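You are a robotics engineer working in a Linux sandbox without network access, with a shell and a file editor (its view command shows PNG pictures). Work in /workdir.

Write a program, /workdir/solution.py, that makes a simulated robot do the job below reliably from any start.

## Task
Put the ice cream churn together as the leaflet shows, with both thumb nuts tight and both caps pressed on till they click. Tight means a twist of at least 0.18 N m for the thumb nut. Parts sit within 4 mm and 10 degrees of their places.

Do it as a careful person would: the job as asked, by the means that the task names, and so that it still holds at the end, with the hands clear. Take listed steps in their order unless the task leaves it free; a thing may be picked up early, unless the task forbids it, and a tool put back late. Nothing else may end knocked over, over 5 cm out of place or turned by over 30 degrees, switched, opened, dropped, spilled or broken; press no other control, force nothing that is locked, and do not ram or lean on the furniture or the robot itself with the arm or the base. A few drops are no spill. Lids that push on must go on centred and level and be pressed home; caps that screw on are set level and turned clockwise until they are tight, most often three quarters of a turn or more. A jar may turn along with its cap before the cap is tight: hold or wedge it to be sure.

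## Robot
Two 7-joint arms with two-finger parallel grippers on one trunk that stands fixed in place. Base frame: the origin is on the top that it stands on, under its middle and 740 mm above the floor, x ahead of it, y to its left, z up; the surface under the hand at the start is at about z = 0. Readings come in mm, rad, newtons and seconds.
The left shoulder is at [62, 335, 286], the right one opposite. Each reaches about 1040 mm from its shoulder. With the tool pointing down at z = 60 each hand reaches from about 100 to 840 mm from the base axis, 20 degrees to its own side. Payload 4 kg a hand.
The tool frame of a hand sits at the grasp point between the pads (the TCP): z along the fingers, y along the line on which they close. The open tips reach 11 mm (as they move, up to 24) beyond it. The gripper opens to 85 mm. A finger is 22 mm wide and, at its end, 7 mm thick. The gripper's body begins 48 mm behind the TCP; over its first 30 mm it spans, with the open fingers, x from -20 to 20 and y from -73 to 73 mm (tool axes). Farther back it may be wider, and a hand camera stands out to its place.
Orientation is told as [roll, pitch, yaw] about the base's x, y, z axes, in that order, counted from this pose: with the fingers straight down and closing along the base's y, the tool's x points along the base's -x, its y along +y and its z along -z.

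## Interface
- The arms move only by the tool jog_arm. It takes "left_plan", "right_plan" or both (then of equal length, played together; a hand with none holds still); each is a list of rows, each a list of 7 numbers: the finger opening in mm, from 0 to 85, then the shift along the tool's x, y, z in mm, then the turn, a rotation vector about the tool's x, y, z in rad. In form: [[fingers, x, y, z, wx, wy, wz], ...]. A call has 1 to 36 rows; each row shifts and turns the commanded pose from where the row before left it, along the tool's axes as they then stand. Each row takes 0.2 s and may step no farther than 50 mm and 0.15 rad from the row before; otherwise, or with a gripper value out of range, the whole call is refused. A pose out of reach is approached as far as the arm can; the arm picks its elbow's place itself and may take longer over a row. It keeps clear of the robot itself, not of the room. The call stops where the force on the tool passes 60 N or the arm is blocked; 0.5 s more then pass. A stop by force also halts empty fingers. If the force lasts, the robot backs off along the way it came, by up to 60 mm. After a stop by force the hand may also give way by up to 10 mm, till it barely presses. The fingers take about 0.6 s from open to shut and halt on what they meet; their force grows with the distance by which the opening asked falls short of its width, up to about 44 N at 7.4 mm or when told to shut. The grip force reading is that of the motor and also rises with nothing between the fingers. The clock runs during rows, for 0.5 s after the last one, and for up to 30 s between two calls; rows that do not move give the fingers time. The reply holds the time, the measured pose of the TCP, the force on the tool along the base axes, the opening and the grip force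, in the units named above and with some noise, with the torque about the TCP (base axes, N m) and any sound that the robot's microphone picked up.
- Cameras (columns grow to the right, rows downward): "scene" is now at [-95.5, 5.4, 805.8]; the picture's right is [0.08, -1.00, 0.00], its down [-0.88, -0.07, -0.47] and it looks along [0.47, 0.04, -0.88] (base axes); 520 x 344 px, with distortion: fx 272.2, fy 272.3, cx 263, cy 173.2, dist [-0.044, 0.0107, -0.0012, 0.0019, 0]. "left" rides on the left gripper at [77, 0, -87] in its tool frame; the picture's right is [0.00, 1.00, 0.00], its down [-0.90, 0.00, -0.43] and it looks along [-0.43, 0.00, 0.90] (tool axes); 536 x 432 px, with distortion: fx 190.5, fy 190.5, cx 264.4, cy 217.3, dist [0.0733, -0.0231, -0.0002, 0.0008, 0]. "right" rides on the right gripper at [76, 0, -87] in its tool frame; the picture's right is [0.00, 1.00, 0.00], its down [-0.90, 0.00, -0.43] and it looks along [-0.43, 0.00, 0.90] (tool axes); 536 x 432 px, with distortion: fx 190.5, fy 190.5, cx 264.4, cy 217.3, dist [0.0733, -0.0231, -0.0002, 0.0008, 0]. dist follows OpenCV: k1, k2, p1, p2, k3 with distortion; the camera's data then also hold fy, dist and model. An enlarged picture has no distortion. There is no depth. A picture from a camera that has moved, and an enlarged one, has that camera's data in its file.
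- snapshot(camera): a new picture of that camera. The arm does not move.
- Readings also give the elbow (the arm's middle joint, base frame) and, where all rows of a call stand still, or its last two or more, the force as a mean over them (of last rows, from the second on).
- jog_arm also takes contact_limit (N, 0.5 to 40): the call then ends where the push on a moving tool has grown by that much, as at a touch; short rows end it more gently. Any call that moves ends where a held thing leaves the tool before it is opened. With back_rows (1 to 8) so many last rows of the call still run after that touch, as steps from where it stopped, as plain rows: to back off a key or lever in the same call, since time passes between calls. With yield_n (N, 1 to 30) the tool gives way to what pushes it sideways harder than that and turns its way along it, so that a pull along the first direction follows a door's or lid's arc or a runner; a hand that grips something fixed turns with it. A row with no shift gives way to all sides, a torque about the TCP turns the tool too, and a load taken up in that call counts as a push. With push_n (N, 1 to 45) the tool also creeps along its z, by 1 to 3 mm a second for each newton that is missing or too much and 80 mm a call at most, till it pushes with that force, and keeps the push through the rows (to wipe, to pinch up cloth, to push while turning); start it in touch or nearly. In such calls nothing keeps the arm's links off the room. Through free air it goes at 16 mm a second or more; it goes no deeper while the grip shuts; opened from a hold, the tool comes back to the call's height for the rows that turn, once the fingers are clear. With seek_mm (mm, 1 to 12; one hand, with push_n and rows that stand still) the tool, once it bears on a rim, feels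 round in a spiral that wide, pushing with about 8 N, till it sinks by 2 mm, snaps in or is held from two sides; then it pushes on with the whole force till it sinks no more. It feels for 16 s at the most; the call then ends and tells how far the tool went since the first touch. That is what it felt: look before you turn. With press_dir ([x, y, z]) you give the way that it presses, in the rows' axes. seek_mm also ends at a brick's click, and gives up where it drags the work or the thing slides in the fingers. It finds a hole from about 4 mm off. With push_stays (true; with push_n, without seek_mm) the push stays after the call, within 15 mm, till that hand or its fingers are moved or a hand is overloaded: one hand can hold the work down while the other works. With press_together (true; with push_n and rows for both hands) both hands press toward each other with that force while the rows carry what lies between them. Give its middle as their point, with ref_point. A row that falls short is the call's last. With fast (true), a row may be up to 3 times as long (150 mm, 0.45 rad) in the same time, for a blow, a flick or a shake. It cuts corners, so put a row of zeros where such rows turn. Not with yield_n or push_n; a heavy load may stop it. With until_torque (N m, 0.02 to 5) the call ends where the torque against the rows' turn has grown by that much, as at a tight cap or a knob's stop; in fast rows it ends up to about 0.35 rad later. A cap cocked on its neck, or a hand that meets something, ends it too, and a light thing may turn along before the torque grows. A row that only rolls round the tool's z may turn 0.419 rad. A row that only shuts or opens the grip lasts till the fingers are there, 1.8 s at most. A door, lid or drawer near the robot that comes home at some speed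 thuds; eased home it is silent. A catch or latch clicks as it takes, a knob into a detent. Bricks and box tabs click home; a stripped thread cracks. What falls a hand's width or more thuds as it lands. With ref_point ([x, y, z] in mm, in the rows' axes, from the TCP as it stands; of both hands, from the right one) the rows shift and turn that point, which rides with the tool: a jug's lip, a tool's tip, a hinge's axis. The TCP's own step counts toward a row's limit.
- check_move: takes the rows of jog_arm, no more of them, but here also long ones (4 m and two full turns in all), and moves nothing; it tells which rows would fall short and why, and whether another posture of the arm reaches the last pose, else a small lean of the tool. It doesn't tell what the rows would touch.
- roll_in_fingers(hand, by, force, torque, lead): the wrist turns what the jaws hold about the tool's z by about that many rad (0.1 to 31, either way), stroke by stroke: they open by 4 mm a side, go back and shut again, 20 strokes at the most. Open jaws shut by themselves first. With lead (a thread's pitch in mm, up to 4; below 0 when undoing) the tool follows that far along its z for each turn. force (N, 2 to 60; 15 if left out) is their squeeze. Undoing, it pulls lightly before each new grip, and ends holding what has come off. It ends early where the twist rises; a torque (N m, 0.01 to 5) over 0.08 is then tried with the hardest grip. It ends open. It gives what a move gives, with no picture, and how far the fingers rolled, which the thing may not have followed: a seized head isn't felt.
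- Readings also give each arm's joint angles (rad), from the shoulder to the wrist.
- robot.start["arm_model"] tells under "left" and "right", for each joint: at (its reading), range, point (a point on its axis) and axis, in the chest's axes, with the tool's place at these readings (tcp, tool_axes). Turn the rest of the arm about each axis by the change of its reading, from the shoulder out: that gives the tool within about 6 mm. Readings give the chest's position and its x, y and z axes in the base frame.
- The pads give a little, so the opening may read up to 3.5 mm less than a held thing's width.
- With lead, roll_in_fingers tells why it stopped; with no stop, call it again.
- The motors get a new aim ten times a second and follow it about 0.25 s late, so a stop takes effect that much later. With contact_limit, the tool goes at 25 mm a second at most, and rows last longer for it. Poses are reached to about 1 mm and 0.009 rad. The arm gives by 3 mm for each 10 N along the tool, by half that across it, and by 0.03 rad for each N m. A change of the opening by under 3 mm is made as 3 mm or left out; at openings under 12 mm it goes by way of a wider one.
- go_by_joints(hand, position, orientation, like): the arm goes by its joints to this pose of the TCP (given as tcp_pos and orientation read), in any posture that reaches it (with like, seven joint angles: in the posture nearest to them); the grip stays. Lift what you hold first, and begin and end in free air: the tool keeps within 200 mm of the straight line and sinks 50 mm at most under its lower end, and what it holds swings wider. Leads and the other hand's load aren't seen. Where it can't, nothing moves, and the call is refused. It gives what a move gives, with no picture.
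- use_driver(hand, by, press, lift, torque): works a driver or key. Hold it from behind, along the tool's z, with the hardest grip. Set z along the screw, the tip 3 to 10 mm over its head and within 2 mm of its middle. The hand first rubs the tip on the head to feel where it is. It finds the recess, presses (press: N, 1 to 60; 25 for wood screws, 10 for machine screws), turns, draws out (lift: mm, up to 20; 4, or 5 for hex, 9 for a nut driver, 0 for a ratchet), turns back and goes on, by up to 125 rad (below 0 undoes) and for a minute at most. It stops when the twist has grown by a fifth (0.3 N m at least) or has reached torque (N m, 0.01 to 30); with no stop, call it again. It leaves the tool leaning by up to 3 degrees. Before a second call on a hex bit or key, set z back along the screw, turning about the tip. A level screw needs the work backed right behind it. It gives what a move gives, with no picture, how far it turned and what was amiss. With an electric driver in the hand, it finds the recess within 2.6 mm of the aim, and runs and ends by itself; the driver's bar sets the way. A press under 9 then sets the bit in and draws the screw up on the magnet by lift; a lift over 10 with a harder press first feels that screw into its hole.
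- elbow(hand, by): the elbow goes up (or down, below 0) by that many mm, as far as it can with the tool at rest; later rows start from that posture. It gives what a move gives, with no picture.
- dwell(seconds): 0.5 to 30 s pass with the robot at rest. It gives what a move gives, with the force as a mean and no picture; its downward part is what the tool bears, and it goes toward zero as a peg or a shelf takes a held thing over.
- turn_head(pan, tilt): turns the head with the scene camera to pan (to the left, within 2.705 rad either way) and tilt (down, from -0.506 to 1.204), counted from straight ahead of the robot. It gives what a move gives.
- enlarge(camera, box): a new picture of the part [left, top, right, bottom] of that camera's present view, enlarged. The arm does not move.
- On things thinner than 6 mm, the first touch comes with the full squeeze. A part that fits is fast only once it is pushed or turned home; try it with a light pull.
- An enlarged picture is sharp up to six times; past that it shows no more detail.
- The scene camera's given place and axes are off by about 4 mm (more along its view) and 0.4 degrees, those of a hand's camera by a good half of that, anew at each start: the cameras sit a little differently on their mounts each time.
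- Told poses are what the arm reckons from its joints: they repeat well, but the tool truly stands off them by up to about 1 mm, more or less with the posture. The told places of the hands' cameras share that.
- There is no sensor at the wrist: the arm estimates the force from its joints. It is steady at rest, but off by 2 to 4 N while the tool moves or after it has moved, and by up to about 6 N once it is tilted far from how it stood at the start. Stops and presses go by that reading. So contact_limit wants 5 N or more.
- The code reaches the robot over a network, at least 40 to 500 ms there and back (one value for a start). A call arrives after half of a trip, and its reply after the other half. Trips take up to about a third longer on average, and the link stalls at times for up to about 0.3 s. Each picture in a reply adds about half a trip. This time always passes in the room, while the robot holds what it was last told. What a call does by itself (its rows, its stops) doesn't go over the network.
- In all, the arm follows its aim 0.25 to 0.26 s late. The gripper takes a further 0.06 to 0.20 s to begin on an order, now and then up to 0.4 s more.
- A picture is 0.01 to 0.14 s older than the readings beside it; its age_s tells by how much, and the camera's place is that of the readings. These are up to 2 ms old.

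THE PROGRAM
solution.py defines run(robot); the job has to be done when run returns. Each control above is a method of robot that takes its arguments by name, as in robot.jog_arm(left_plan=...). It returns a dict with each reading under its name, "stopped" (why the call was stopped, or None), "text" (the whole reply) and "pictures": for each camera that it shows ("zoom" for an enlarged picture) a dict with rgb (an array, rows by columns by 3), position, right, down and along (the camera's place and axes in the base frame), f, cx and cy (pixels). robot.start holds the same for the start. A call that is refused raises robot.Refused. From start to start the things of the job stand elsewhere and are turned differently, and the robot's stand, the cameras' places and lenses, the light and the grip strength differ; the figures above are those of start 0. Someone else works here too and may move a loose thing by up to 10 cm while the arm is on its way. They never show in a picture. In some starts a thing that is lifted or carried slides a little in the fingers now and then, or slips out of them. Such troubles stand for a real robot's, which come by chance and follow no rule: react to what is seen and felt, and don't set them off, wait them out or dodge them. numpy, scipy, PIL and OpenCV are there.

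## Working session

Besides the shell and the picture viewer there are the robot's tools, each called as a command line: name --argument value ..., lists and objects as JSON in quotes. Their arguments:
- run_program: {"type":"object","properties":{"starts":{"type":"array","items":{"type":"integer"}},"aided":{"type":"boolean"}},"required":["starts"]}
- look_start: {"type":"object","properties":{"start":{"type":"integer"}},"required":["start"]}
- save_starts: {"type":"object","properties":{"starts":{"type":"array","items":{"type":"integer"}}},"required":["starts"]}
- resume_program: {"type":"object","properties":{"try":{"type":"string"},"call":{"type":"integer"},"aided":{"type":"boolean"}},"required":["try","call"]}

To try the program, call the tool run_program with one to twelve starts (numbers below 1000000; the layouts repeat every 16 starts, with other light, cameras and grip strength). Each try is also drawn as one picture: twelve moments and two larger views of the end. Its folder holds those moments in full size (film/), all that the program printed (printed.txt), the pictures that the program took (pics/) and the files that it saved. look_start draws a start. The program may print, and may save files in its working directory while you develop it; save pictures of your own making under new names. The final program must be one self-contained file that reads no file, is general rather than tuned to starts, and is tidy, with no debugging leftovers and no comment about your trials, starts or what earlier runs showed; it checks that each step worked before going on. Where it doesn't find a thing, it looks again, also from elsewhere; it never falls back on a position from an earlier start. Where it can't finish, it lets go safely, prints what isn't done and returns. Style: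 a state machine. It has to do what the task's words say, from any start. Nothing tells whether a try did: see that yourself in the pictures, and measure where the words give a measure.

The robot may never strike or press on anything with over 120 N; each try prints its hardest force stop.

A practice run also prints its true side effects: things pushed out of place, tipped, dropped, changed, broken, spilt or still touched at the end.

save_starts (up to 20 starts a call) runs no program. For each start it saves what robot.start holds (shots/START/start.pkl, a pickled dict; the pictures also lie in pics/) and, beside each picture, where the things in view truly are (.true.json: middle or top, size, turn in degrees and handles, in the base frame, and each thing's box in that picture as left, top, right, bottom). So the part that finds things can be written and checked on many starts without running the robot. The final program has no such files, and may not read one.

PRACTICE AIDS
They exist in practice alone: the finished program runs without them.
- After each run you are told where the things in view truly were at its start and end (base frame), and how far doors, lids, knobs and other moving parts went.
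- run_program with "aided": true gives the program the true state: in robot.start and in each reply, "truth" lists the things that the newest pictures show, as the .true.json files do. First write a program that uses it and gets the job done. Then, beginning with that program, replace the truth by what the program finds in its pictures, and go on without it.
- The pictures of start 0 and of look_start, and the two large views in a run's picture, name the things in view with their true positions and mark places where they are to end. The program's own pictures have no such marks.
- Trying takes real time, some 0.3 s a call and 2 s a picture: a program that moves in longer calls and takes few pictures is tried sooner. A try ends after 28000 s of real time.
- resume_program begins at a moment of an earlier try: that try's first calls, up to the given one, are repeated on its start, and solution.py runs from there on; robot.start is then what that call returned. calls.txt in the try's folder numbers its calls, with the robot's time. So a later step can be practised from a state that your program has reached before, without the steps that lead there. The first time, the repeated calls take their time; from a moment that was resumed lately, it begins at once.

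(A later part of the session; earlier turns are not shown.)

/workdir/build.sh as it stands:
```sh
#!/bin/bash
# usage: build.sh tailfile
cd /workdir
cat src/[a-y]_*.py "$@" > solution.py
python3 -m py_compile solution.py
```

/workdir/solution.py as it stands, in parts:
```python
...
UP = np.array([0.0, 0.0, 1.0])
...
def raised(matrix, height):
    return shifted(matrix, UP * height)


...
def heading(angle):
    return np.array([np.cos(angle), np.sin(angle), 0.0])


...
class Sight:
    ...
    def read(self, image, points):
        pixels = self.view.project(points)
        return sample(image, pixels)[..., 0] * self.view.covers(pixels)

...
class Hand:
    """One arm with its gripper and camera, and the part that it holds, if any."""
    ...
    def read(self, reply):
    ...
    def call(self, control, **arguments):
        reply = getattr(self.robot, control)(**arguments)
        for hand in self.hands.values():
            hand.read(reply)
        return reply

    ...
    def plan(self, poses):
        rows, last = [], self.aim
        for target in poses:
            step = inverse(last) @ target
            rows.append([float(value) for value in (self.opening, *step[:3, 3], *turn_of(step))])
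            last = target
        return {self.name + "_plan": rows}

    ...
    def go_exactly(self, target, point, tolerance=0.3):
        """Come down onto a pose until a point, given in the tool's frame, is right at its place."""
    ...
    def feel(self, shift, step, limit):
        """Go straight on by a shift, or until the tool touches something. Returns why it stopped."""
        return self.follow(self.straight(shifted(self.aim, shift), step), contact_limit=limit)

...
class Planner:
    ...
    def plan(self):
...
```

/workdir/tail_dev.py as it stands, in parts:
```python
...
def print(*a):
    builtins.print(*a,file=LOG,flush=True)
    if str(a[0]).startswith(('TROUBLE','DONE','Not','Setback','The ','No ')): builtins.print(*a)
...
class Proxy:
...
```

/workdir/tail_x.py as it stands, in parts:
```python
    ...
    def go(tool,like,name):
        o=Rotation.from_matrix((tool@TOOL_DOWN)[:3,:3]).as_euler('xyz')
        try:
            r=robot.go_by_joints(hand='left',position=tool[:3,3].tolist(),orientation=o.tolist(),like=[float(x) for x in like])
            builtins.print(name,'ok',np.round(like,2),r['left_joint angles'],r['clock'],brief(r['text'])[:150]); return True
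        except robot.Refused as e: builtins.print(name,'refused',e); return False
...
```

run_program --starts '[64,65,66,67,68,69,70,71,72,73,74,75]' --aided true

```text
start 64: the program ran to its end; ended at 1504 s after 606 calls; force stops 0; side effects: none; picture: runs/049_start64/film.png
truly, at the start (base frame, mm): churn tub middle [414.0, 6.0, 81.0], turned 114.0 degrees; cream can middle [286.0, -184.0, 53.0], turned -147.0 degrees; dasher shaft middle [81.0, -152.0, 83.0], turned 45.0 degrees; can lid middle [192.0, 115.0, 13.0], turned 179.0 degrees; wooden scraper middle [198.0, -269.0, 51.0], turned 45.0 degrees; wooden scraper middle [156.0, -226.0, 51.0], turned 45.0 degrees; bridge bar middle [401.0, 272.0, 5.0], turned 43.0 degrees; bearing collar middle [673.0, 368.0, 4.0], turned 103.0 degrees; crank arm middle [570.0, 159.0, 37.0], turned 3.0 degrees; crank grip middle [535.0, 365.0, 25.0], turned -71.0 degrees; thumb nut middle [462.0, 181.0, 8.0], turned 91.0 degrees; thumb nut middle [534.0, 291.0, 8.0], turned 151.0 degrees; shaft cap middle [617.0, 82.0, 9.0], turned -31.0 degrees; grip cap middle [688.0, 149.0, 8.0], turned -170.0 degrees; leaflet middle [353.0, 497.0, 133.0], turned 42.0 degrees
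truly, at the end (base frame, mm): churn tub middle [414.0, 6.0, 81.0], turned 114.0 degrees; cream can middle [413.0, 6.0, 65.0], turned -47.0 degrees; dasher shaft middle [412.0, 7.0, 99.0], turned 112.0 degrees; can lid middle [413.0, 6.0, 124.0], turned 142.0 degrees; bridge bar middle [413.0, 6.0, 143.0], turned -66.0 degrees; bearing collar middle [412.0, 7.0, 152.0], turned 66.0 degrees; crank arm middle [424.0, -23.0, 193.0], turned -68.0 degrees; crank grip middle [437.0, -55.0, 194.0], turned -125.0 degrees; thumb nut middle [373.0, 96.0, 156.0], turned 7.0 degrees; thumb nut middle [454.0, -85.0, 156.0], turned 147.0 degrees; shaft cap middle [412.0, 7.0, 181.0], turned -84.0 degrees; grip cap middle [437.0, -56.0, 228.0], turned 152.0 degrees; leaflet middle [353.0, 497.0, 133.0], turned 42.0 degrees
The churn is put together.

start 65: the program ran to its end; ended at 1589 s after 642 calls; force stops 0; side effects: none; picture: runs/049_start65/film.png
truly, at the start (base frame, mm): churn tub middle [359.0, 17.0, 81.0], turned -59.0 degrees; cream can middle [151.0, -57.0, 53.0], turned -47.0 degrees; dasher shaft middle [81.0, -152.0, 83.0], turned 45.0 degrees; can lid middle [285.0, -215.0, 13.0], turned 150.0 degrees; wooden scraper middle [198.0, -269.0, 51.0], turned 45.0 degrees; wooden scraper middle [156.0, -226.0, 51.0], turned 45.0 degrees; bridge bar middle [539.0, 269.0, 5.0], turned 114.0 degrees; bearing collar middle [695.0, 220.0, 4.0], turned -133.0 degrees; crank arm middle [192.0, 222.0, 37.0], turned 162.0 degrees; crank grip middle [658.0, 116.0, 25.0], turned -177.0 degrees; thumb nut middle [288.0, 204.0, 8.0], turned 49.0 degrees; thumb nut middle [625.0, 324.0, 8.0], turned -27.0 degrees; shaft cap middle [682.0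, 284.0, 9.0], turned 6.0 degrees; grip cap middle [488.0, 168.0, 8.0], turned 49.0 degrees; leaflet middle [390.0, 488.0, 133.0], turned 48.0 degrees
truly, at the end (base frame, mm): churn tub middle [360.0, 18.0, 81.0], turned -60.0 degrees; cream can middle [360.0, 19.0, 65.0], turned 75.0 degrees; can lid middle [359.0, 18.0, 124.0], turned -135.0 degrees; wooden scraper middle [344.0, 48.0, 79.0], turned -60.0 degrees; bridge bar middle [360.0, 18.0, 143.0], turned 121.0 degrees; bearing collar middle [360.0, 19.0, 152.0], turned -104.0 degrees; crank arm middle [375.0, -9.0, 192.0], turned -61.0 degrees; crank grip middle [392.0, -39.0, 194.0], turned 153.0 degrees; thumb nut middle [410.0, -67.0, 156.0], turned 37.0 degrees; thumb nut middle [310.0, 104.0, 156.0], turned -86.0 degrees; shaft cap middle [359.0, 19.0, 181.0], turned -39.0 degrees; grip cap middle [393.0, -40.0, 228.0], turned 4.0 degrees; leaflet middle [390.0, 488.0, 133.0], turned 48.0 degrees
The churn is put together.

start 66: the program ran to its end; ended at 1862 s after 736 calls; force stops 0; side effects: none; picture: runs/049_start66/film.png
truly, at the start (base frame, mm): churn tub middle [392.0, 27.0, 81.0], turned -28.0 degrees; cream can middle [167.0, -58.0, 53.0], turned -154.0 degrees; dasher shaft middle [81.0, -152.0, 83.0], turned 45.0 degrees; can lid middle [301.0, -188.0, 13.0], turned 51.0 degrees; wooden scraper middle [198.0, -269.0, 51.0], turned 45.0 degrees; wooden scraper middle [156.0, -226.0, 51.0], turned 45.0 degrees; bridge bar middle [547.0, 292.0, 5.0], turned -127.0 degrees; bearing collar middle [586.0, 106.0, 4.0], turned 124.0 degrees; crank arm middle [648.0, 156.0, 37.0], turned -180.0 degrees; crank grip middle [627.0, 263.0, 25.0], turned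 62.0 degrees; thumb nut middle [728.0, 180.0, 8.0], turned 141.0 degrees; thumb nut middle [301.0, 195.0, 8.0], turned -47.0 degrees; shaft cap middle [769.0, 368.0, 9.0], turned 165.0 degrees; grip cap middle [775.0, 240.0, 8.0], turned 106.0 degrees; leaflet middle [371.0, 471.0, 133.0], turned 39.0 degrees
truly, at the end (base frame, mm): churn tub middle [393.0, 27.0, 81.0], turned -28.0 degrees; cream can middle [393.0, 26.0, 65.0], turned -102.0 degrees; dasher shaft middle [393.0, 26.0, 99.0], turned 152.0 degrees; can lid middle [392.0, 26.0, 124.0], turned 83.0 degrees; bridge bar middle [391.0, 26.0, 143.0], turned 152.0 degrees; bearing collar middle [393.0, 26.0, 152.0], turned 51.0 degrees; crank arm middle [364.0, 42.0, 192.0], turned 152.0 degrees; crank grip middle [333.0, 59.0, 194.0], turned 18.0 degrees; thumb nut middle [480.0, -19.0, 156.0], turned 67.0 degrees; thumb nut middle [305.0, 72.0, 156.0], turned -81.0 degrees; shaft cap middle [393.0, 26.0, 181.0], turned 123.0 degrees; grip cap middle [332.0, 59.0, 227.0], turned 64.0 degrees; leaflet middle [371.0, 471.0, 133.0], turned 39.0 degrees
Setback: the cream can slipped out of the right hand.
The churn is put together.

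start 67: the program ran to its end; ended at 1590 s after 688 calls; force stops 0; side effects: none; picture: runs/049_start67/film.png
truly, at the start (base frame, mm): churn tub middle [241.0, 134.0, 81.0], turned -52.0 degrees; cream can middle [390.0, -98.0, 53.0], turned -22.0 degrees; dasher shaft middle [81.0, -152.0, 83.0], turned 45.0 degrees; can lid middle [297.0, -201.0, 13.0], turned -50.0 degrees; wooden scraper middle [198.0, -269.0, 51.0], turned 45.0 degrees; wooden scraper middle [156.0, -226.0, 51.0], turned 45.0 degrees; bridge bar middle [555.0, 436.0, 5.0], turned 41.0 degrees; bearing collar middle [491.0, 69.0, 4.0], turned 101.0 degrees; crank arm middle [548.0, 228.0, 37.0], turned -164.0 degrees; crank grip middle [577.0, 367.0, 25.0], turned -104.0 degrees; thumb nut middle [475.0, 164.0, 8.0], turned -171.0 degrees; thumb nut middle [668.0, 156.0, 8.0], turned -114.0 degrees; shaft cap middle [380.0, 49.0, 9.0], turned -81.0 degrees; grip cap middle [298.0, 259.0, 8.0], turned -68.0 degrees; leaflet middle [417.0, 507.0, 133.0], turned 43.0 degrees
truly, at the end (base frame, mm): churn tub middle [241.0, 135.0, 81.0], turned -52.0 degrees; cream can middle [242.0, 135.0, 65.0], turned 46.0 degrees; can lid middle [241.0, 135.0, 124.0], turned 5.0 degrees; bridge bar middle [240.0, 136.0, 143.0], turned -51.0 degrees; bearing collar middle [241.0, 136.0, 152.0], turned 93.0 degrees; crank arm middle [220.0, 162.0, 192.0], turned 129.0 degrees; crank grip middle [198.0, 189.0, 193.0], turned -154.0 degrees; thumb nut middle [179.0, 213.0, 156.0], turned -131.0 degrees; thumb nut middle [302.0, 58.0, 156.0], turned -161.0 degrees; shaft cap middle [241.0, 136.0, 181.0], turned -73.0 degrees; grip cap middle [198.0, 190.0, 227.0], turned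 -118.0 degrees; leaflet middle [417.0, 507.0, 133.0], turned 43.0 degrees
Setback: the grip cap is no longer where it was.
The churn is put together.

start 68: the program ran to its end; ended at 1725 s after 679 calls; force stops 0; side effects: none; picture: runs/049_start68/film.png
truly, at the start (base frame, mm): churn tub middle [364.0, 60.0, 81.0], turned 45.0 degrees; cream can middle [203.0, -97.0, 53.0], turned -141.0 degrees; dasher shaft middle [81.0, -152.0, 83.0], turned 45.0 degrees; can lid middle [445.0, -107.0, 13.0], turned 143.0 degrees; wooden scraper middle [198.0, -269.0, 51.0], turned 45.0 degrees; wooden scraper middle [156.0, -226.0, 51.0], turned 45.0 degrees; bridge bar middle [606.0, 444.0, 5.0], turned -126.0 degrees; bearing collar middle [253.0, 230.0, 4.0], turned -171.0 degrees; crank arm middle [222.0, 115.0, 37.0], turned -134.0 degrees; crank grip middle [458.0, 346.0, 25.0], turned 159.0 degrees; thumb nut middle [513.0, 223.0, 8.0], turned 30.0 degrees; thumb nut middle [578.0, 110.0, 8.0], turned -67.0 degrees; shaft cap middle [426.0, 208.0, 9.0], turned -115.0 degrees; grip cap middle [741.0, 287.0, 8.0], turned 52.0 degrees; leaflet middle [376.0, 472.0, 133.0], turned 44.0 degrees
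truly, at the end (base frame, mm): churn tub middle [364.0, 60.0, 81.0], turned 45.0 degrees; cream can middle [364.0, 61.0, 65.0], turned -140.0 degrees; can lid middle [364.0, 60.0, 124.0], turned 166.0 degrees; wooden scraper middle [342.0, 38.0, 78.0], turned 46.0 degrees; bridge bar middle [365.0, 59.0, 143.0], turned -135.0 degrees; bearing collar middle [365.0, 61.0, 152.0], turned -154.0 degrees; crank arm middle [342.0, 38.0, 192.0], turned -134.0 degrees; crank grip middle [317.0, 13.0, 194.0], turned 145.0 degrees; thumb nut middle [434.0, 130.0, 156.0], turned -3.0 degrees; thumb nut middle [294.0, -10.0, 156.0], turned -107.0 degrees; shaft cap middle [365.0, 61.0, 181.0], turned -114.0 degrees; grip cap middle [317.0, 13.0, 228.0], turned -7.0 degrees; leaflet middle [376.0, 472.0, 133.0], turned 44.0 degrees
The scraper did not go in.
Setback: the crank arm slipped out of the right hand.
The churn is put together.

start 69: the program ran to its end; ended at 1678 s after 704 calls; force stops 0; side effects: none; picture: runs/049_start69/film.png
truly, at the start (base frame, mm): churn tub middle [222.0, 106.0, 81.0], turned -23.0 degrees; cream can middle [177.0, -118.0, 53.0], turned 167.0 degrees; dasher shaft middle [165.0, -250.0, 83.0], turned 90.0 degrees; can lid middle [331.0, -107.0, 13.0], turned -119.0 degrees; wooden scraper middle [330.0, -250.0, 51.0], turned 90.0 degrees; wooden scraper middle [270.0, -250.0, 51.0], turned 90.0 degrees; bridge bar middle [174.0, 429.0, 5.0], turned 98.0 degrees; bearing collar middle [310.0, 327.0, 4.0], turned -149.0 degrees; crank arm middle [393.0, 36.0, 37.0], turned -85.0 degrees; crank grip middle [394.0, 457.0, 25.0], turned 35.0 degrees; thumb nut middle [259.0, 558.0, 8.0], turned 103.0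 degrees; thumb nut middle [396.0, 253.0, 8.0], turned 87.0 degrees; shaft cap middle [299.0, 447.0, 9.0], turned -135.0 degrees; grip cap middle [227.0, 269.0, 8.0], turned -95.0 degrees
truly, at the end (base frame, mm): churn tub middle [222.0, 106.0, 81.0], turned -23.0 degrees; cream can middle [221.0, 107.0, 65.0], turned -127.0 degrees; dasher shaft middle [220.0, 107.0, 99.0], turned 151.0 degrees; can lid middle [221.0, 107.0, 124.0], turned -70.0 degrees; bridge bar middle [221.0, 107.0, 143.0], turned -23.0 degrees; bearing collar middle [220.0, 107.0, 152.0], turned 138.0 degrees; crank arm middle [248.0, 91.0, 193.0], turned -29.0 degrees; crank grip middle [278.0, 75.0, 195.0], turned -40.0 degrees; thumb nut middle [313.0, 68.0, 156.0], turned -12.0 degrees; thumb nut middle [131.0, 145.0, 156.0], turned 28.0 degrees; shaft cap middle [220.0, 108.0, 181.0], turned 134.0 degrees; grip cap middle [278.0, 74.0, 228.0], turned -78.0 degrees
The churn is put together.

start 70: the program ran to its end; ended at 1958 s after 781 calls; force stops 0; side effects: none; picture: runs/049_start70/film.png
truly, at the start (base frame, mm): churn tub middle [150.0, 134.0, 81.0], turned 93.0 degrees; cream can middle [-50.0, 134.0, 53.0], turned 9.0 degrees; dasher shaft middle [115.0, -200.0, 83.0], turned 90.0 degrees; can lid middle [333.0, 85.0, 13.0], turned -110.0 degrees; wooden scraper middle [280.0, -200.0, 51.0], turned 90.0 degrees; wooden scraper middle [220.0, -200.0, 51.0], turned 90.0 degrees; bridge bar middle [83.0, 571.0, 5.0], turned 86.0 degrees; bearing collar middle [206.0, 392.0, 4.0], turned -129.0 degrees; crank arm middle [322.0, 609.0, 37.0], turned 165.0 degrees; crank grip middle [270.0, 291.0, 25.0], turned -132.0 degrees; thumb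 nut middle [368.0, 403.0, 8.0], turned 178.0 degrees; thumb nut middle [178.0, 464.0, 8.0], turned 71.0 degrees; shaft cap middle [237.0, 561.0, 9.0], turned -170.0 degrees; grip cap middle [221.0, 470.0, 8.0], turned -96.0 degrees
truly, at the end (base frame, mm): churn tub middle [150.0, 135.0, 81.0], turned 93.0 degrees; cream can middle [150.0, 136.0, 65.0], turned -2.0 degrees; dasher shaft middle [150.0, 135.0, 99.0], turned 91.0 degrees; can lid middle [150.0, 135.0, 124.0], turned -63.0 degrees; wooden scraper middle [149.0, 167.0, 79.0], turned 92.0 degrees; wooden scraper middle [150.0, 103.0, 78.0], turned 91.0 degrees; bridge bar middle [150.0, 135.0, 143.0], turned -87.0 degrees; bearing collar middle [150.0, 135.0, 152.0], turned -158.0 degrees; crank arm middle [150.0, 102.0, 192.0], turned -89.0 degrees; crank grip middle [151.0, 67.0, 194.0], turned -116.0 degrees; thumb nut middle [145.0, 234.0, 156.0], turned 62.0 degrees; thumb nut middle [156.0, 36.0, 156.0], turned -40.0 degrees; shaft cap middle [149.0, 135.0, 181.0], turned 57.0 degrees; grip cap middle [150.0, 66.0, 227.0], turned 144.0 degrees
The cream can is not where it was.
The churn is put together.

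start 71: the program ran to its end; ended at 1565 s after 582 calls; force stops 0; side effects: none; picture: runs/049_start71/film.png
truly, at the start (base frame, mm): churn tub middle [364.0, 60.0, 81.0], turned 45.0 degrees; cream can middle [168.0, -59.0, 53.0], turned -121.0 degrees; dasher shaft middle [81.0, -152.0, 83.0], turned 45.0 degrees; can lid middle [404.0, -153.0, 13.0], turned 77.0 degrees; wooden scraper middle [198.0, -269.0, 51.0], turned 45.0 degrees; wooden scraper middle [156.0, -226.0, 51.0], turned 45.0 degrees; bridge bar middle [565.0, 379.0, 5.0], turned -128.0 degrees; bearing collar middle [467.0, 191.0, 4.0], turned 61.0 degrees; crank arm middle [781.0, 274.0, 37.0], turned -138.0 degrees; crank grip middle [545.0, 149.0, 25.0], turned 3.0 degrees; thumb nut middle [263.0, 195.0, 8.0], turned -9.0 degrees; thumb nut middle [461.0, -45.0, 8.0], turned -169.0 degrees; shaft cap middle [681.0, 275.0, 9.0], turned -142.0 degrees; grip cap middle [400.0, 226.0, 8.0], turned -108.0 degrees; leaflet middle [360.0, 500.0, 133.0], turned 35.0 degrees
truly, at the end (base frame, mm): churn tub middle [362.0, 60.0, 81.0], turned 44.0 degrees; cream can middle [363.0, 61.0, 65.0], turned -108.0 degrees; dasher shaft middle [362.0, 61.0, 99.0], turned -139.0 degrees; can lid middle [362.0, 60.0, 124.0], turned 147.0 degrees; bridge bar middle [362.0, 60.0, 143.0], turned -136.0 degrees; bearing collar middle [361.0, 60.0, 152.0], turned 12.0 degrees; crank arm middle [336.0, 39.0, 192.0], turned -139.0 degrees; crank grip middle [309.0, 16.0, 193.0], turned -15.0 degrees; thumb nut middle [433.0, 129.0, 156.0], turned -72.0 degrees; thumb nut middle [291.0, -9.0, 156.0], turned -47.0 degrees; shaft cap middle [361.0, 61.0, 181.0], turned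 -161.0 degrees; grip cap middle [309.0, 16.0, 227.0], turned 142.0 degrees; leaflet middle [360.0, 500.0, 133.0], turned 35.0 degrees
The churn is put together.

start 72: the program ran to its end; ended at 1615 s after 679 calls; force stops 0; side effects: none; picture: runs/049_start72/film.png
truly, at the start (base frame, mm): churn tub middle [209.0, -209.0, 81.0], turned -90.0 degrees; cream can middle [331.0, 11.0, 53.0], turned -178.0 degrees; dasher shaft middle [235.0, 150.0, 83.0], turned -90.0 degrees; can lid middle [143.0, 20.0, 13.0], turned 92.0 degrees; wooden scraper middle [70.0, 150.0, 51.0], turned -90.0 degrees; wooden scraper middle [130.0, 150.0, 51.0], turned -90.0 degrees; bridge bar middle [238.0, -477.0, 5.0], turned -96.0 degrees; bearing collar middle [131.0, -707.0, 4.0], turned -178.0 degrees; crank arm middle [60.0, -146.0, 37.0], turned 50.0 degrees; crank grip middle [301.0, -665.0, 25.0], turned 67.0 degrees; thumb nut middle [377.0, -172.0, 8.0], turned 63.0 degrees; thumb nut middle [99.0, -595.0, 8.0], turned -14.0 degrees; shaft cap middle [90.0, -547.0, 9.0], turned 124.0 degrees; grip cap middle [171.0, -533.0, 8.0], turned 124.0 degrees
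truly, at the end (base frame, mm): churn tub middle [208.0, -208.0, 81.0], turned -90.0 degrees; cream can middle [209.0, -209.0, 65.0], turned 136.0 degrees; dasher shaft middle [208.0, -210.0, 99.0], turned -89.0 degrees; can lid middle [208.0, -209.0, 124.0], turned 47.0 degrees; wooden scraper middle [208.0, -178.0, 79.0], turned -90.0 degrees; wooden scraper middle [209.0, -241.0, 78.0], turned -89.0 degrees; bridge bar middle [209.0, -209.0, 143.0], turned 90.0 degrees; bearing collar middle [208.0, -210.0, 152.0], turned -58.0 degrees; crank arm middle [207.0, -178.0, 193.0], turned 91.0 degrees; crank grip middle [206.0, -144.0, 195.0], turned 144.0 degrees; thumb nut middle [209.0, -109.0, 156.0], turned 102.0 degrees; thumb nut middle [208.0, -307.0, 156.0], turned 60.0 degrees; shaft cap middle [208.0, -211.0, 181.0], turned -113.0 degrees; grip cap middle [206.0, -143.0, 228.0], turned -128.0 degrees; leaflet middle [487.0, -463.0, 133.0], turned -99.0 degrees
The churn is put together.

start 73: the program ran to its end; ended at 1395 s after 638 calls; force stops 0; side effects: none; picture: runs/049_start73/film.png
truly, at the start (base frame, mm): churn tub middle [446.0, 58.0, 81.0], turned -42.0 degrees; cream can middle [226.0, -7.0, 53.0], turned 173.0 degrees; dasher shaft middle [117.0, -117.0, 83.0], turned 45.0 degrees; can lid middle [369.0, -164.0, 13.0], turned -67.0 degrees; wooden scraper middle [233.0, -233.0, 51.0], turned 45.0 degrees; wooden scraper middle [191.0, -191.0, 51.0], turned 45.0 degrees; bridge bar middle [652.0, 358.0, 5.0], turned -105.0 degrees; bearing collar middle [629.0, 57.0, 4.0], turned 74.0 degrees; crank arm middle [602.0, 143.0, 37.0], turned -27.0 degrees; crank grip middle [509.0, 263.0, 25.0], turned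 -31.0 degrees; thumb nut middle [249.0, 178.0, 8.0], turned 7.0 degrees; thumb nut middle [725.0, 184.0, 8.0], turned 97.0 degrees; shaft cap middle [474.0, 309.0, 9.0], turned -134.0 degrees; grip cap middle [670.0, 84.0, 8.0], turned 26.0 degrees; leaflet middle [340.0, 488.0, 133.0], turned 40.0 degrees
truly, at the end (base frame, mm): churn tub middle [446.0, 58.0, 81.0], turned -42.0 degrees; cream can middle [446.0, 59.0, 65.0], turned -153.0 degrees; can lid middle [446.0, 59.0, 124.0], turned -47.0 degrees; bridge bar middle [446.0, 59.0, 143.0], turned 138.0 degrees; bearing collar middle [446.0, 60.0, 152.0], turned -8.0 degrees; crank arm middle [471.0, 39.0, 192.0], turned -40.0 degrees; crank grip middle [497.0, 18.0, 194.0], turned -55.0 degrees; thumb nut middle [372.0, 124.0, 156.0], turned -27.0 degrees; thumb nut middle [520.0, -8.0, 156.0], turned 53.0 degrees; shaft cap middle [445.0, 60.0, 181.0], turned -144.0 degrees; grip cap middle [498.0, 17.0, 228.0], turned 2.0 degrees; leaflet middle [340.0, 488.0, 133.0], turned 40.0 degrees
Setback: the cream can is no longer where it was.
The churn is put together.

start 74: the program ran to its end; ended at 1735 s after 692 calls; force stops 0; side effects: none; picture: runs/049_start74/film.png
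truly, at the start (base frame, mm): churn tub middle [315.0, -21.0, 81.0], turned -43.0 degrees; cream can middle [146.0, 168.0, 53.0], turned 123.0 degrees; dasher shaft middle [11.0, -152.0, 83.0], turned 45.0 degrees; can lid middle [220.0, -207.0, 13.0], turned 31.0 degrees; wooden scraper middle [127.0, -269.0, 51.0], turned 45.0 degrees; wooden scraper middle [85.0, -226.0, 51.0], turned 45.0 degrees; bridge bar middle [366.0, 283.0, 5.0], turned 41.0 degrees; bearing collar middle [571.0, 104.0, 4.0], turned 32.0 degrees; crank arm middle [615.0, 201.0, 37.0], turned 179.0 degrees; crank grip middle [499.0, 214.0, 25.0], turned 129.0 degrees; thumb nut middle [497.0, 146.0, 8.0], turned -119.0 degrees; thumb nut middle [739.0, 337.0, 8.0], turned 10.0 degrees; shaft cap middle [389.0, 157.0, 9.0], turned -79.0 degrees; grip cap middle [592.0, 292.0, 8.0], turned 168.0 degrees; leaflet middle [339.0, 502.0, 133.0], turned 45.0 degrees
truly, at the end (base frame, mm): churn tub middle [315.0, -21.0, 81.0], turned -43.0 degrees; cream can middle [315.0, -22.0, 65.0], turned 170.0 degrees; dasher shaft middle [314.0, -21.0, 99.0], turned 138.0 degrees; can lid middle [315.0, -21.0, 124.0], turned 93.0 degrees; bridge bar middle [314.0, -20.0, 143.0], turned -43.0 degrees; bearing collar middle [314.0, -20.0, 152.0], turned 21.0 degrees; crank arm middle [289.0, 2.0, 192.0], turned 138.0 degrees; crank grip middle [263.0, 26.0, 193.0], turned 90.0 degrees; thumb nut middle [242.0, 47.0, 156.0], turned -106.0 degrees; thumb nut middle [388.0, -88.0, 156.0], turned -50.0 degrees; shaft cap middle [313.0, -19.0, 181.0], turned -152.0 degrees; grip cap middle [262.0, 27.0, 227.0], turned 111.0 degrees; leaflet middle [339.0, 502.0, 133.0], turned 45.0 degrees
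The dasher did not go in.
The dasher did not go in.
Setback: the collar is no longer where it was.
The churn is put together.

start 75: the program ran to its end; ended at 1387 s after 629 calls; force stops 0; side effects: none; picture: runs/049_start75/film.png
truly, at the start (base frame, mm): churn tub middle [388.0, 63.0, 81.0], turned 41.0 degrees; cream can middle [166.0, -28.0, 53.0], turned -118.0 degrees; dasher shaft middle [81.0, -152.0, 83.0], turned 45.0 degrees; can lid middle [307.0, -208.0, 13.0], turned -63.0 degrees; wooden scraper middle [198.0, -269.0, 51.0], turned 45.0 degrees; wooden scraper middle [156.0, -226.0, 51.0], turned 45.0 degrees; bridge bar middle [363.0, 231.0, 5.0], turned 45.0 degrees; bearing collar middle [553.0, 244.0, 4.0], turned 179.0 degrees; crank arm middle [543.0, 349.0, 37.0], turned -14.0 degrees; crank grip middle [529.0, -9.0, 25.0], turned -22.0 degrees; thumb nut middle [663.0, 88.0, 8.0], turned -109.0 degrees; thumb nut middle [476.0, 240.0, 8.0], turned -34.0 degrees; shaft cap middle [792.0, 254.0, 9.0], turned -145.0 degrees; grip cap middle [678.0, 359.0, 8.0], turned 44.0 degrees; leaflet middle [394.0, 514.0, 133.0], turned 44.0 degrees
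truly, at the end (base frame, mm): churn tub middle [388.0, 63.0, 81.0], turned 41.0 degrees; cream can middle [388.0, 62.0, 65.0], turned -108.0 degrees; can lid middle [388.0, 62.0, 124.0], turned -4.0 degrees; bridge bar middle [388.0, 63.0, 143.0], turned 41.0 degrees; bearing collar middle [388.0, 63.0, 152.0], turned 117.0 degrees; crank arm middle [411.0, 85.0, 192.0], turned 43.0 degrees; crank grip middle [436.0, 109.0, 194.0], turned -69.0 degrees; thumb nut middle [313.0, -2.0, 156.0], turned -160.0 degrees; thumb nut middle [463.0, 128.0, 156.0], turned -116.0 degrees; shaft cap middle [388.0, 63.0, 181.0], turned -179.0 degrees; grip cap middle [437.0, 110.0, 227.0], turned 12.0 degrees; leaflet middle [394.0, 514.0, 133.0], turned 44.0 degrees
The churn is put together.
```

```bash
cd /workdir; python3 an.py 049 | cut -c1-150 | head -130
```

```text
== 049_start64
The churn is put together.
== 049_start65
  SLID cream can 0 0.22 0.66 [-0.41 -0.27 -3.63]
    ? (row 21: the arm would meet the other arm; short by 22.0 mm and 0.0 ra
PLAN scraper left effort 15.9 rest 0 polar [ -1.4 569.98 81.23 0.61 0. ] spot (0, ([152.51, -41.84]), ([ -1.32, 388.46, 59.22, 0.38, 0. ])) call 184 t
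  SLID scraper 0 0.54 0.68 [ 0.25 -0.3  -1.86]
PLAN scraper left effort 14.4 rest 0 polar [ -1.34 618.15 88.53 2.13 0. ] spot None call 238 t 375.1
  SLID scraper 0 0.64 0.71 [-0.9   1.38 -1.68]
[35] seated scraper 0.15 err [-2.2, -0.5, -43.3]
  SLID thumb nut 0 0.09 0.7 [-0.11  0.28 -2.29]
The churn is put together.
== 049_start66
    * 118 stopped in row 7 (right hand): the held thing left the tool; the commanded pose is now the measured one
Setback: the cream can slipped out of the right hand.
found cream can rest 1 [268.  -85.8  50. ] -14 | true-mine [-3.5  1.4 -0. ] yaw -104.0 tilt 90 z [-20.0, 120.0] call 191
PLAN cream can right effort 9.0 rest 1 polar [ 0.53 349.05 59.17 -0.77 -0.7 ] spot (0, ([220.95, -72.52]), ([ 0.92, 348.34, 103.7 , 1.17, 0.87])) call
PLAN cream can right effort 9.1 rest 1 polar [ 0.54 345.2 59.13 -0.8 -0.69] spot (0, ([220.95, -72.52]), ([ 0.92, 348.34, 103.7 , 1.17, 0.87])) call 1
[7] held cream can 0.29 err [0.4, -0.7, 2.9]
  SLID cream can 0.2 0.31 0.75 [-10.12  16.92   1.72]
  SLID cream can 0.2 0.51 0.62 [ 0.6  -0.59 -0.58]
    ? (row 14: the arm would meet the other arm; short by 50.0 mm and 0.0 ra
    ? (row 15: the arm would meet the other arm; short by 50.0 mm and 0.0 ra
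  SLID scraper 0.2 0.52 0.59 [-0.05 -0.29  0.25]
[39] seated scraper 0.31 err [-2.6, 1.9, -23.8]
  SLID bridge 0 0.53 0.79 [-0.2   0.15 -5.7 ]
    * 727 heard: pop
The churn is put together.
== 049_start67
PLAN scraper left effort 14.1 rest 0 polar [ -1.4 569.47 81.24 0.61 -0. ] spot (0, ([205.32, -83.84]), ([ -1.24, 443.29, 59.22, 0.92, 0. ])) call 199 
PLAN scraper left effort 16.8 rest 0 polar [ -1.35 619.37 81.2 0.55 -0. ] spot (0, ([205.32, -83.84]), ([ -1.24, 443.29, 59.22, 0.3 , 0. ])) call 248 
  SLID lid 0 0.65 0.74 [-0.79  0.87 -1.17]
  down 6 off seat [ 0.4 -0.2  7.8] force [ 0.8  0.3 -1.6]
[106] locate grip cap 0.04 err [0, 0, 0]
Setback: the grip cap is no longer where it was.
found grip cap rest 0 [349.7 223.2   0. ] -76 | true-mine [ 0.3 -1.2  0. ] yaw -65.0 tilt 0 z [0.0, 16.0] call 642
found grip cap rest 0 [349.8 222.1   0. ] -1 | true-mine [ 0.2 -0.1  0. ] yaw -65.0 tilt 0 z [0.0, 16.0] call 647
The churn is put together.
== 049_start68
    ? (row 15: the arm would meet the other arm; short by 59.0 mm and 0.0 ra
PLAN scraper left effort 12.4 rest 0 polar [ -1.4 568.45 88.54 2.18 -0. ] spot None call 185 t 322.9
[24] seated scraper 0.17 err [-1.2, 3.7, -44.2]
    ? (row 15: the arm would meet the other arm; short by 17.0 mm and 0.0 ra
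    ? (row 16: the arm would meet the other arm; short by 17.0 mm and 0.0 ra
    ? (row 17: the arm would meet the other arm; short by 17.0 mm and 0.0 ra
PLAN scraper left effort 12.2 rest 0 polar [ -1.34 618.31 88.53 2.13 -0. ] spot None call 226 t 390.3
  SLID scraper 0 0.53 0.65 [2.33 2.44 2.75]
  down 6 off seat [-0.4 -0.2 46.9] force [ 2.  -0.1 -0.3]
  down 12 off seat [-0.8 -0.8 46.5] force [ 2.1  0.2 -0.6]
The scraper did not go in.
  SLID scraper 0 0.46 0.58 [-1.19 -1.48 -1.67]
[37] seated scraper 0.19 err [1.4, 2.9, -39.2]
PLAN crank arm right effort 12.4 rest 0 polar [ 1.26 449.04 66.54 -0.45 -0. ] spot (0, ([193.56, 195.35]), ([ 1.33, 480.92, 66.54, -0.07, 0. ])) call 
PLAN crank arm right effort 11.4 rest 0 polar [ 1.25 447.02 66.53 -0.96 0. ] spot (0, ([193.56, 195.35]), ([ 1.33, 480.92, 66.54, -0.59, 0. ])) call 5
    * 513 stopped in row 6 (right hand): the held thing left the tool; the commanded pose is now the measured one
Setback: the crank arm slipped out of the right hand.
found crank arm rest 0 [231.  133.8   0. ] -133 | true-mine [-0.4  0.1  0. ] yaw -133.0 tilt 0 z [0.0, 74.0] call 526
[92] locate shaft cap 0.39 err [-1.0, -0.4, 0.1]
    * 670 heard: pop
The churn is put together.
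== 049_start69
  SLID cream can 0 0.23 0.79 [-0.22 -1.1  -7.78]
PLAN scraper left effort 15.4 rest 0 polar [ -1.23 623.23 81.23 1.24 -0. ] spot (0, ([ 242.7 , -168.58]), ([ -1.22, 536.24, 59.22, -0.35, 0. ])) call 
[20] held scraper 0.26 err [-0.8, 0.1, 0.4]
  SLID scraper 0 0.43 0.54 [ 0.01 -0.31  0.51]
PLAN scraper right effort 18.3 rest 0 polar [ 0.3 279.13 81.21 -0.31 -0. ] spot (0, ([ 394.94, -392.07]), ([ -0.18, 336.08, 59.22, -0.77, 0. ])) call 
[31] held scraper 0.26 err [-0.2, 0.5, 0.5]
  SLID lid 0.2 0.6 0.68 [ 0.28  0.61 -0.22]
  SLID crank arm 0 0.23 0.86 [-5.12  2.65  0.72]
[91] locate dasher 0.74 err [-2.2, 1.8, -0.0]
  SLID shaft cap 0 0.08 0.47 [-0.09  0.15  1.48]
    * 695 heard: pop
    * 699 heard: pop, snap
The churn is put together.
== 049_start70
[0] locate cream can 0.12 err [-25.4, -34.6, -0.0]
The cream can is not where it was.
found cream can rest 0 [-78.3  84.3   0. ] 14 | true-mine [-0.7 -0.3  0. ] yaw 8.0 tilt 0 z [0.0, 106.0] call 171
    ? (row 33: the arm would meet the robot's body; short by 20.0 mm and 0.0
[10] locate dasher 0.34 err [0.0, 0.8, -0.1]
PLAN scraper left effort 11.2 rest 0 polar [ -1.27 556.43 88.54 -0.29 0. ] spot (0, ([305.94, -73.24]), ([ -1.03, 473.28, 66.54, -0.86, 0. ])) call 25
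PLAN scraper right effort 14.3 rest 0 polar [ 0.54 251.9 88.55 1.03 0. ] spot None call 266 t 408.4
  SLID scraper 0 0.32 0.55 [-0.18  1.09  1.08]
PLAN scraper left effort 14.2 rest 0 polar [ -1.28 554.15 88.53 -0.28 -0. ] spot None call 308 t 492.9
PLAN thumb nut left effort 7.4 rest 0 polar [ 0.22 317.28 26.97 0.04 0. ] spot (0, ([331.16, 201.74]), ([ -0.46, 299.99, 26.97, 0.2 , 0. ])) call 465 
found thumb nut rest 0 [331.2 200.7   0. ] 75 | true-mine [0.8 0.3 0. ] yaw 148.0 tilt 0 z [0.0, 16.0] call 502
PLAN thumb nut left effort 11.3 rest 0 polar [ 0.83 174.44 29.36 -0.57 -0.4 ] spot (0, ([331.38, 476.74]), ([ 0.49, 306.55, 29.36, 0.04, -0.4 ])) call
found thumb nut rest 0 [331.6 477.1   0. ] 30 | true-mine [ 0.4 -0.1  0. ] yaw 86.0 tilt 0 z [0.0, 16.0] call 575
  SLID crank arm 0 0.68 0.78 [ 0.01 -0.17  0.09]
    * 772 heard: pop
The churn is put together.
== 049_start71
  SLID scraper 0 0.58 0.65 [ 0.56  0.48 -0.37]
PLAN scraper left effort 13.0 rest 0 polar [ -1.36 612.06 88.54 2.14 -0. ] spot None call 218 t 351.3
  SLID scraper 0 0.49 0.56 [-0.52 -0.53  0.63]
  SLID lid 0.2 0.63 0.72 [ 0.68  0.12 -0.25]
The churn is put together.
== 049_start72
PLAN scraper right effort 11.9 rest 0 polar [ 1.42 485.19 88.54 0.15 -0. ] spot (0, ([292.02, 24.77]), ([ 0.98, 426.36, 66.54, 0.91, 0. ])) call 209 t
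PLAN scraper right effort 12.4 rest 0 polar [ 1.54 479.9 88.54 0.03 -0. ] spot None call 274 t 431.6
The churn is put together.
== 049_start73
[1] locate cream can 0.12 err [-26.7, -44.6, -0.0]
Setback: the cream can is no longer where it was.
found cream can rest 0 [200.4 -51.7   0. ] 14 | true-mine [ 0.6 -0.3  0. ] yaw 172.0 tilt 0 z [0.0, 106.0] call 142
[29] seated scraper 0.39 err [1.6, -1.2, -11.8]
  SLID lid 0 0.67 0.76 [-0.92  0.76 -1.19]
The churn is put together.
== 049_start74
  SLID dasher 0 0.49 0.73 [ 0.87 -0.99 -0.55]
  down 6 off seat [ 0.8 -0.7  5.5] force [-0.9 -0.5  0.6]
  down 12 off seat [ 0.4 -0.9  5.2] force [-1.4 -0.9 -0.4]
  down 20 off seat [ 0.7 -0.7  4.8] force [-0.7  1.3 -1.6]
The dasher did not go in.
  down 6 off seat [ 0.3 -0.2  3.8] force [-0.2 -0.4 -0.6]
  down 12 off seat [ 0.2 -0.6  3.5] force [-0.6  0.3 -1.5]
  down 20 off seat [0.6 0.2 3.5] force [-0.6 -0.2 -0.5]
The dasher did not go in.
PLAN scraper left effort 12.8 rest 0 polar [ -1.51 556.06 88.54 2.29 0. ] spot None call 225 t 418.5
  down 6 off seat [-0.7 -0.1 25. ] force [-2.6 -0.4  0.6]
[35] seated scraper 0.29 err [-2.2, 2.8, -27.7]
PLAN scraper left effort 14.2 rest 0 polar [ -1.44 603.91 90.24 2.24 -0.2 ] spot (0, ([ 136.51, -162.01]), ([ -1.41, 497.27, 68.24, 0.15, -0.2 ])) cal
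PLAN scraper left effort 16.3 rest 0 polar [ -1.45 603.93 90.87 2.24 -0.4 ] spot (0, ([136.19, -91.3 ]), ([ -1.38, 429.92, 68.89, 0.12, -0.4 ])) call 
  SLID bridge 0 0.2 0.77 [ 0.49 -0.45 -5.84]
[67] locate collar 0.01 err [-68.3, -53.5, 0.0]
Setback: the collar is no longer where it was.
found collar rest 0 [504.1  53.4   0. ] 0 | true-mine [ 0.9 -0.4  0. ] yaw 34.0 tilt 0 z [0.0, 8.0] call 407
found collar rest 0 [504.7  53.    0. ] -45 | true-mine [0.3 0.  0. ] yaw 34.0 tilt 0 z [0.0, 8.0] call 412
  SLID crank grip 0 0.05 0.79 [-0.14  0.23  3.9 ]
The churn is put together.
```

```bash
cd /workdir; for s in 66 68 69 70 64 73; do echo == $s; grep -E "press|heard" runs/049_start$s/log.txt | cut -c1-140; done; grep -c "heard: pop" runs/04[0-8]*/log.txt | grep -v ":0"
```

```text
== 66
  press shaft cap 14 [-3.8  2.6 14. ] [ 0.08 -0.44 -0.73] 0
    * 652 heard: snap
  press shaft cap 24 [-4.6  4.3 23.6] [ 0.38 -1.14 -2.03] 1
  press grip cap 14 [-5.2  2.6 13.1] [ 0.   -1.22 -1.27] 1
    * 727 heard: pop
  press grip cap 24 [-8.9  4.4 24.2] [-1.   -1.12 -4.17] 0
    * 728 heard: snap
    * 731 heard: snap
  press grip cap 34 [-12.4   6.1  33.2] [-1.6  -0.82 -4.97] 2
== 68
    * 591 heard: snap
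  press shaft cap 14 [ 0.4 -1.1 12.8] [ 1.07  1.06 -1.38] 1
    * 670 heard: pop
  press grip cap 14 [-3.4 -5.5 13. ] [-0.9  -2.43 -2.5 ] 0
    * 671 heard: snap
    * 674 heard: snap
  press grip cap 24 [-5.  -5.5 22.4] [-1.2  -5.13 -5.1 ] 2
== 69
  press shaft cap 14 [-1.1  2.5 15.7] [ 0.08 -0.8   0.29] 0
    * 617 heard: snap
  press shaft cap 24 [-3.8  4.8 25.5] [ 0.08 -1.4  -1.21] 1
    * 695 heard: pop
  press grip cap 14 [ 3.8 -2.4 12.6] [ 3.18  0.73 -2.6 ] 0
    * 696 heard: snap
    * 699 heard: pop, snap
  press grip cap 24 [ 7.1 -2.8 24.7] [ 5.28  1.33 -4.  ] 1
    * 700 heard: snap
== 70
  press shaft cap 14 [-0.6  5.5 13.7] [ 0.85 -0.48 -0.45] 0
    * 691 heard: snap
  press shaft cap 24 [-1.1  6.2 25.2] [ 0.65 -0.68 -1.75] 1
    * 772 heard: pop
  press grip cap 14 [ 1.5 -0.9 13.3] [ 0.64 -2.23 -2.33] 0
    * 773 heard: snap
    * 776 heard: snap
  press grip cap 24 [ 1.8 -3.5 23.9] [ 1.04 -4.13 -5.33] 2
== 64
  press shaft cap 14 [ 0.6 -1.7 13.4] [ 1.33 -1.14  0.04] 0
    * 524 heard: snap
  press shaft cap 24 [-1.8  0.9 24. ] [ 1.33 -0.44 -1.36] 1
  press grip cap 14 [ 3.3 -3.1 13.4] [ 0.78 -1.68 -2.02] 1
    * 601 heard: snap, pop
  press grip cap 24 [ 2.8 -8.3 22.6] [ 1.18 -3.48 -4.22] 1
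    * 602 heard: snap
== 73
  press shaft cap 14 [-0.8 -0.4 14.5] [ 0.29 -0.69  0.  ] 0
    * 563 heard: snap
  press shaft cap 24 [-2.9  2.4 23.8] [ 0.79 -0.89 -1.2 ] 1
    * 633 heard: snap
  press grip cap 14 [ 4.4 -4.8 12.3] [ 1.08 -1.65 -3.47] 2
runs/040_start42/log.txt:1
runs/048_start48/log.txt:2
runs/048_start58/log.txt:1
runs/048_start62/log.txt:1
```

```bash
cd /workdir; ls *.png pics | head -40; ls runs | grep -i -E "^00" | head -20
```

```text
m.png
m2.png
td33.png
td36.png
td38.png
td40.png

pics:
a.png
all_scene.png
b.png
cal.png
m.png
002_start1
003_start8
004_start8
005_start8
006_start0
007_start0
008_start5
009_start5
```

```bash
cd /workdir; sed -n '688,704p' runs/049_start69/calls.txt | cut -c1-170; grep -n "push_n" runs/049_start6[468]/calls.txt runs/049_start70/calls.txt | cut -c1-110; cat tail_x.py | head -30
```

```text
688 1641.0 s jog_arm
689 1641.1 s enlarge
690 1641.8 s check_move
691 1644.6 s jog_arm
692 1646.8 s jog_arm
693 1648.7 s jog_arm
694 1650.5 s jog_arm
695 1653.1 s jog_arm
696 1655.5 s jog_arm
697 1657.4 s jog_arm
698 1659.2 s jog_arm
699 1661.8 s jog_arm
700 1664.5 s jog_arm
701 1666.1 s jog_arm
702 1666.2 s check_move
703 1673.5 s jog_arm
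704 1678.0 s go_by_joints
def run(robot):
    import pickle
    start0=pickle.load(open('/workdir/shots/33/start.pkl','rb')) if False else None
    r=robot.start
    builtins.print({k:r[k] for k in r if k.startswith('left_') and 'force' not in k})
    sh=np.array([62,335,286.]); side=1
    def P(b,d,z,tw,lean): return tool_pose(sh*(1,1,0)+d*heading(b)+UP*z,b+tw,lean)
    def post(tool,b):
        wrist=apply(tool,(0,0,-WRIST_BACK))-sh; span=np.linalg.norm(wrist)
        along=(span**2+UPPER_ARM**2-FOREARM**2)/(2*span); up=UP-wrist*wrist[2]/span**2; up/=np.linalg.norm(up)
        el=wrist*along/span+up*np.sqrt(UPPER_ARM**2-along**2)
        u,f,t=(np.arctan2(l@heading(b),l[2]) for l in (el,wrist-el,tool[:3,2]))
        return [-b,u,0,f-u,0,wrap(t-f),0]
    def go(tool,like,name):
        o=Rotation.from_matrix((tool@TOOL_DOWN)[:3,:3]).as_euler('xyz')
        try:
            r=robot.go_by_joints(hand='left',position=tool[:3,3].tolist(),orientation=o.tolist(),like=[float(x) for x in like])
            builtins.print(name,'ok',np.round(like,2),r['left_joint angles'],r['clock'],brief(r['text'])[:150]); return True
        except robot.Refused as e: builtins.print(name,'refused',e); return False
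    rest=P(.75,440,410,0,0)
    for lean,d in ((1.0,680),(0.8,620),(1.2,720)):
        t=P(.75,d,410,0,lean)
        if go(t,post(t,.75),f'lean {lean}'): break
    for k in range(6):
        if go(rest,post(rest,.75),'rest'): break
```

```bash
cd /workdir; cat > tail_press.py <<'E'
def run(robot):
    rb=Proxy(robot); r=robot.start
    name='left' if r['left_finger_gap']<10 else 'right'
    h=Hand.__new__(Hand); h.robot,h.name,h.hands,h.caps_home,h.load,h.opening=rb,name,{},1,None,0.0
    h.hands[name]=h; h.read(r); h.aim=h.tool.copy()
    tool=raised(h.aim,-6); out=heading(np.radians(YAW))
    way=-UP*np.cos(SLANT)-out*np.sin(SLANT)
    for force in (14,24,34,45):
        if h.caps_home<2:
            if force>14: h.go_exactly(raised(tool,6),(0,0,20),0.5)
            h.feel(-UP*14,2,6)
            rep=h.call('jog_arm',**h.plan([h.aim]*10),push_n=force,push_stays=True,press_dir=(h.aim[:3,:3].T@way).tolist())
            d=(h.tool-tool)[:3,3]
            builtins.print(force,'out %.1f down %.1f'%(d@out,-d[2]),'F out %.1f up %.1f'%(h.force@out,h.force[2]),re.findall('heard: (.*)',rep['text']),h.caps_home)
            h.aim=h.tool.copy(); h.go(raised(tool,10),2); builtins.print('  after',h.caps_home)
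    h.go(raised(tool,60))
E
cat > mkp.sh <<'E'
printf "YAW=$1\nSLANT=$2\n" > tail_x.py; ./build.sh tail_dev.py tail_press.py tail_x.py; tail -2 solution.py
E
bash mkp.sh -29 0.4
```

```text
YAW=-29
SLANT=0.4
```

resume_program --try "049_start69" --call 693 --aided true

```text
start 69: the program ran to its end; ended at 1483 s after 17 calls; force stops 0; side effects: none; picture: runs/050_start69/film.png
truly, at the start (base frame, mm): churn tub middle [222.0, 106.0, 81.0], turned -23.0 degrees; cream can middle [177.0, -118.0, 53.0], turned 167.0 degrees; dasher shaft middle [165.0, -250.0, 83.0], turned 90.0 degrees; can lid middle [331.0, -107.0, 13.0], turned -119.0 degrees; wooden scraper middle [330.0, -250.0, 51.0], turned 90.0 degrees; wooden scraper middle [270.0, -250.0, 51.0], turned 90.0 degrees; bridge bar middle [174.0, 429.0, 5.0], turned 98.0 degrees; bearing collar middle [310.0, 327.0, 4.0], turned -149.0 degrees; crank arm middle [393.0, 36.0, 37.0], turned -85.0 degrees; crank grip middle [394.0, 457.0, 25.0], turned 35.0 degrees; thumb nut middle [259.0, 558.0, 8.0], turned 103.0 degrees; thumb nut middle [396.0, 253.0, 8.0], turned 87.0 degrees; shaft cap middle [299.0, 447.0, 9.0], turned -135.0 degrees; grip cap middle [227.0, 269.0, 8.0], turned -95.0 degrees
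truly, at the end (base frame, mm): churn tub middle [221.0, 107.0, 81.0], turned -23.0 degrees; cream can middle [221.0, 107.0, 65.0], turned -128.0 degrees; dasher shaft middle [222.0, 107.0, 99.0], turned 156.0 degrees; can lid middle [222.0, 107.0, 124.0], turned -70.0 degrees; bridge bar middle [221.0, 107.0, 143.0], turned -23.0 degrees; bearing collar middle [221.0, 107.0, 152.0], turned 141.0 degrees; crank arm middle [296.0, 127.0, 103.0], turned -26.0 degrees; crank grip middle [279.0, 79.0, 173.0], turned -40.0 degrees; thumb nut middle [259.0, 558.0, 8.0], turned 103.0 degrees; thumb nut middle [130.0, 146.0, 156.0], turned 27.0 degrees; shaft cap middle [299.0, 447.0, 9.0], turned -135.0 degrees; grip cap middle [266.0, 116.0, 143.0], turned 8.0 degrees
14 out -5.7 down 12.8 F out 2.0 up 15.3 [] 1
  after 1
24 out -7.5 down 12.7 F out 2.9 up 26.3 [] 1
  after 1
34 out -11.7 down 12.5 F out 0.9 up 36.4 [] 1
  after 1
45 out -20.6 down 14.9 F out -5.0 up 45.5 [] 1
  after 1
```

```bash
cd /workdir; sed -n '591,604p' runs/049_start64/calls.txt | tr '\n' ';'; bash mkp.sh -68 0.4
```

```text
591 1465.9 s jog_arm;592 1468.2 s jog_arm;593 1470.1 s jog_arm;594 1472.0 s jog_arm;595 1474.0 s jog_arm;596 1476.7 s jog_arm;597 1479.1 s jog_arm;598 1481.0 s jog_arm;599 1482.9 s jog_arm;600 1484.9 s jog_arm;601 1487.7 s jog_arm;602 1490.4 s jog_arm;603 1492.1 s jog_arm;604 1492.4 s check_move;YAW=-68
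SLANT=0.4
```

resume_program --try "049_start64" --call 594 --aided true

```text
start 64: the program ran to its end; ended at 1520 s after 22 calls; force stops 0; side effects: none; picture: runs/051_start64/film.png
truly, at the start (base frame, mm): churn tub middle [414.0, 6.0, 81.0], turned 114.0 degrees; cream can middle [286.0, -184.0, 53.0], turned -147.0 degrees; dasher shaft middle [81.0, -152.0, 83.0], turned 45.0 degrees; can lid middle [192.0, 115.0, 13.0], turned 179.0 degrees; wooden scraper middle [198.0, -269.0, 51.0], turned 45.0 degrees; wooden scraper middle [156.0, -226.0, 51.0], turned 45.0 degrees; bridge bar middle [401.0, 272.0, 5.0], turned 43.0 degrees; bearing collar middle [673.0, 368.0, 4.0], turned 103.0 degrees; crank arm middle [570.0, 159.0, 37.0], turned 3.0 degrees; crank grip middle [535.0, 365.0, 25.0], turned -71.0 degrees; thumb nut middle [462.0, 181.0, 8.0], turned 91.0 degrees; thumb nut middle [534.0, 291.0, 8.0], turned 151.0 degrees; shaft cap middle [617.0, 82.0, 9.0], turned -31.0 degrees; grip cap middle [688.0, 149.0, 8.0], turned -170.0 degrees; leaflet middle [353.0, 497.0, 133.0], turned 42.0 degrees
truly, at the end (base frame, mm): churn tub middle [414.0, 6.0, 81.0], turned 114.0 degrees; cream can middle [413.0, 6.0, 65.0], turned -47.0 degrees; can lid middle [413.0, 6.0, 124.0], turned 142.0 degrees; bridge bar middle [413.0, 6.0, 143.0], turned -66.0 degrees; bearing collar middle [412.0, 7.0, 152.0], turned 66.0 degrees; crank arm middle [424.0, -23.0, 193.0], turned -68.0 degrees; crank grip middle [438.0, -55.0, 194.0], turned -120.0 degrees; thumb nut middle [373.0, 96.0, 156.0], turned 7.0 degrees; thumb nut middle [454.0, -85.0, 156.0], turned 147.0 degrees; shaft cap middle [412.0, 7.0, 181.0],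 turned -84.0 degrees; grip cap middle [438.0, -55.0, 228.0], turned 141.0 degrees
14 out -0.5 down 0.8 F out 4.6 up 12.4 [] 1
  after 1
24 out -1.3 down 1.7 F out 11.1 up 21.2 [] 1
  after 1
34 out 0.2 down 2.1 F out 15.5 up 30.3 [] 1
  after 1
45 out 0.6 down 4.3 F out 19.4 up 39.9 [] 1
  after 1
```

```bash
cd /workdir; bash mkp.sh -68 0.2
```

```text
YAW=-68
SLANT=0.2
```

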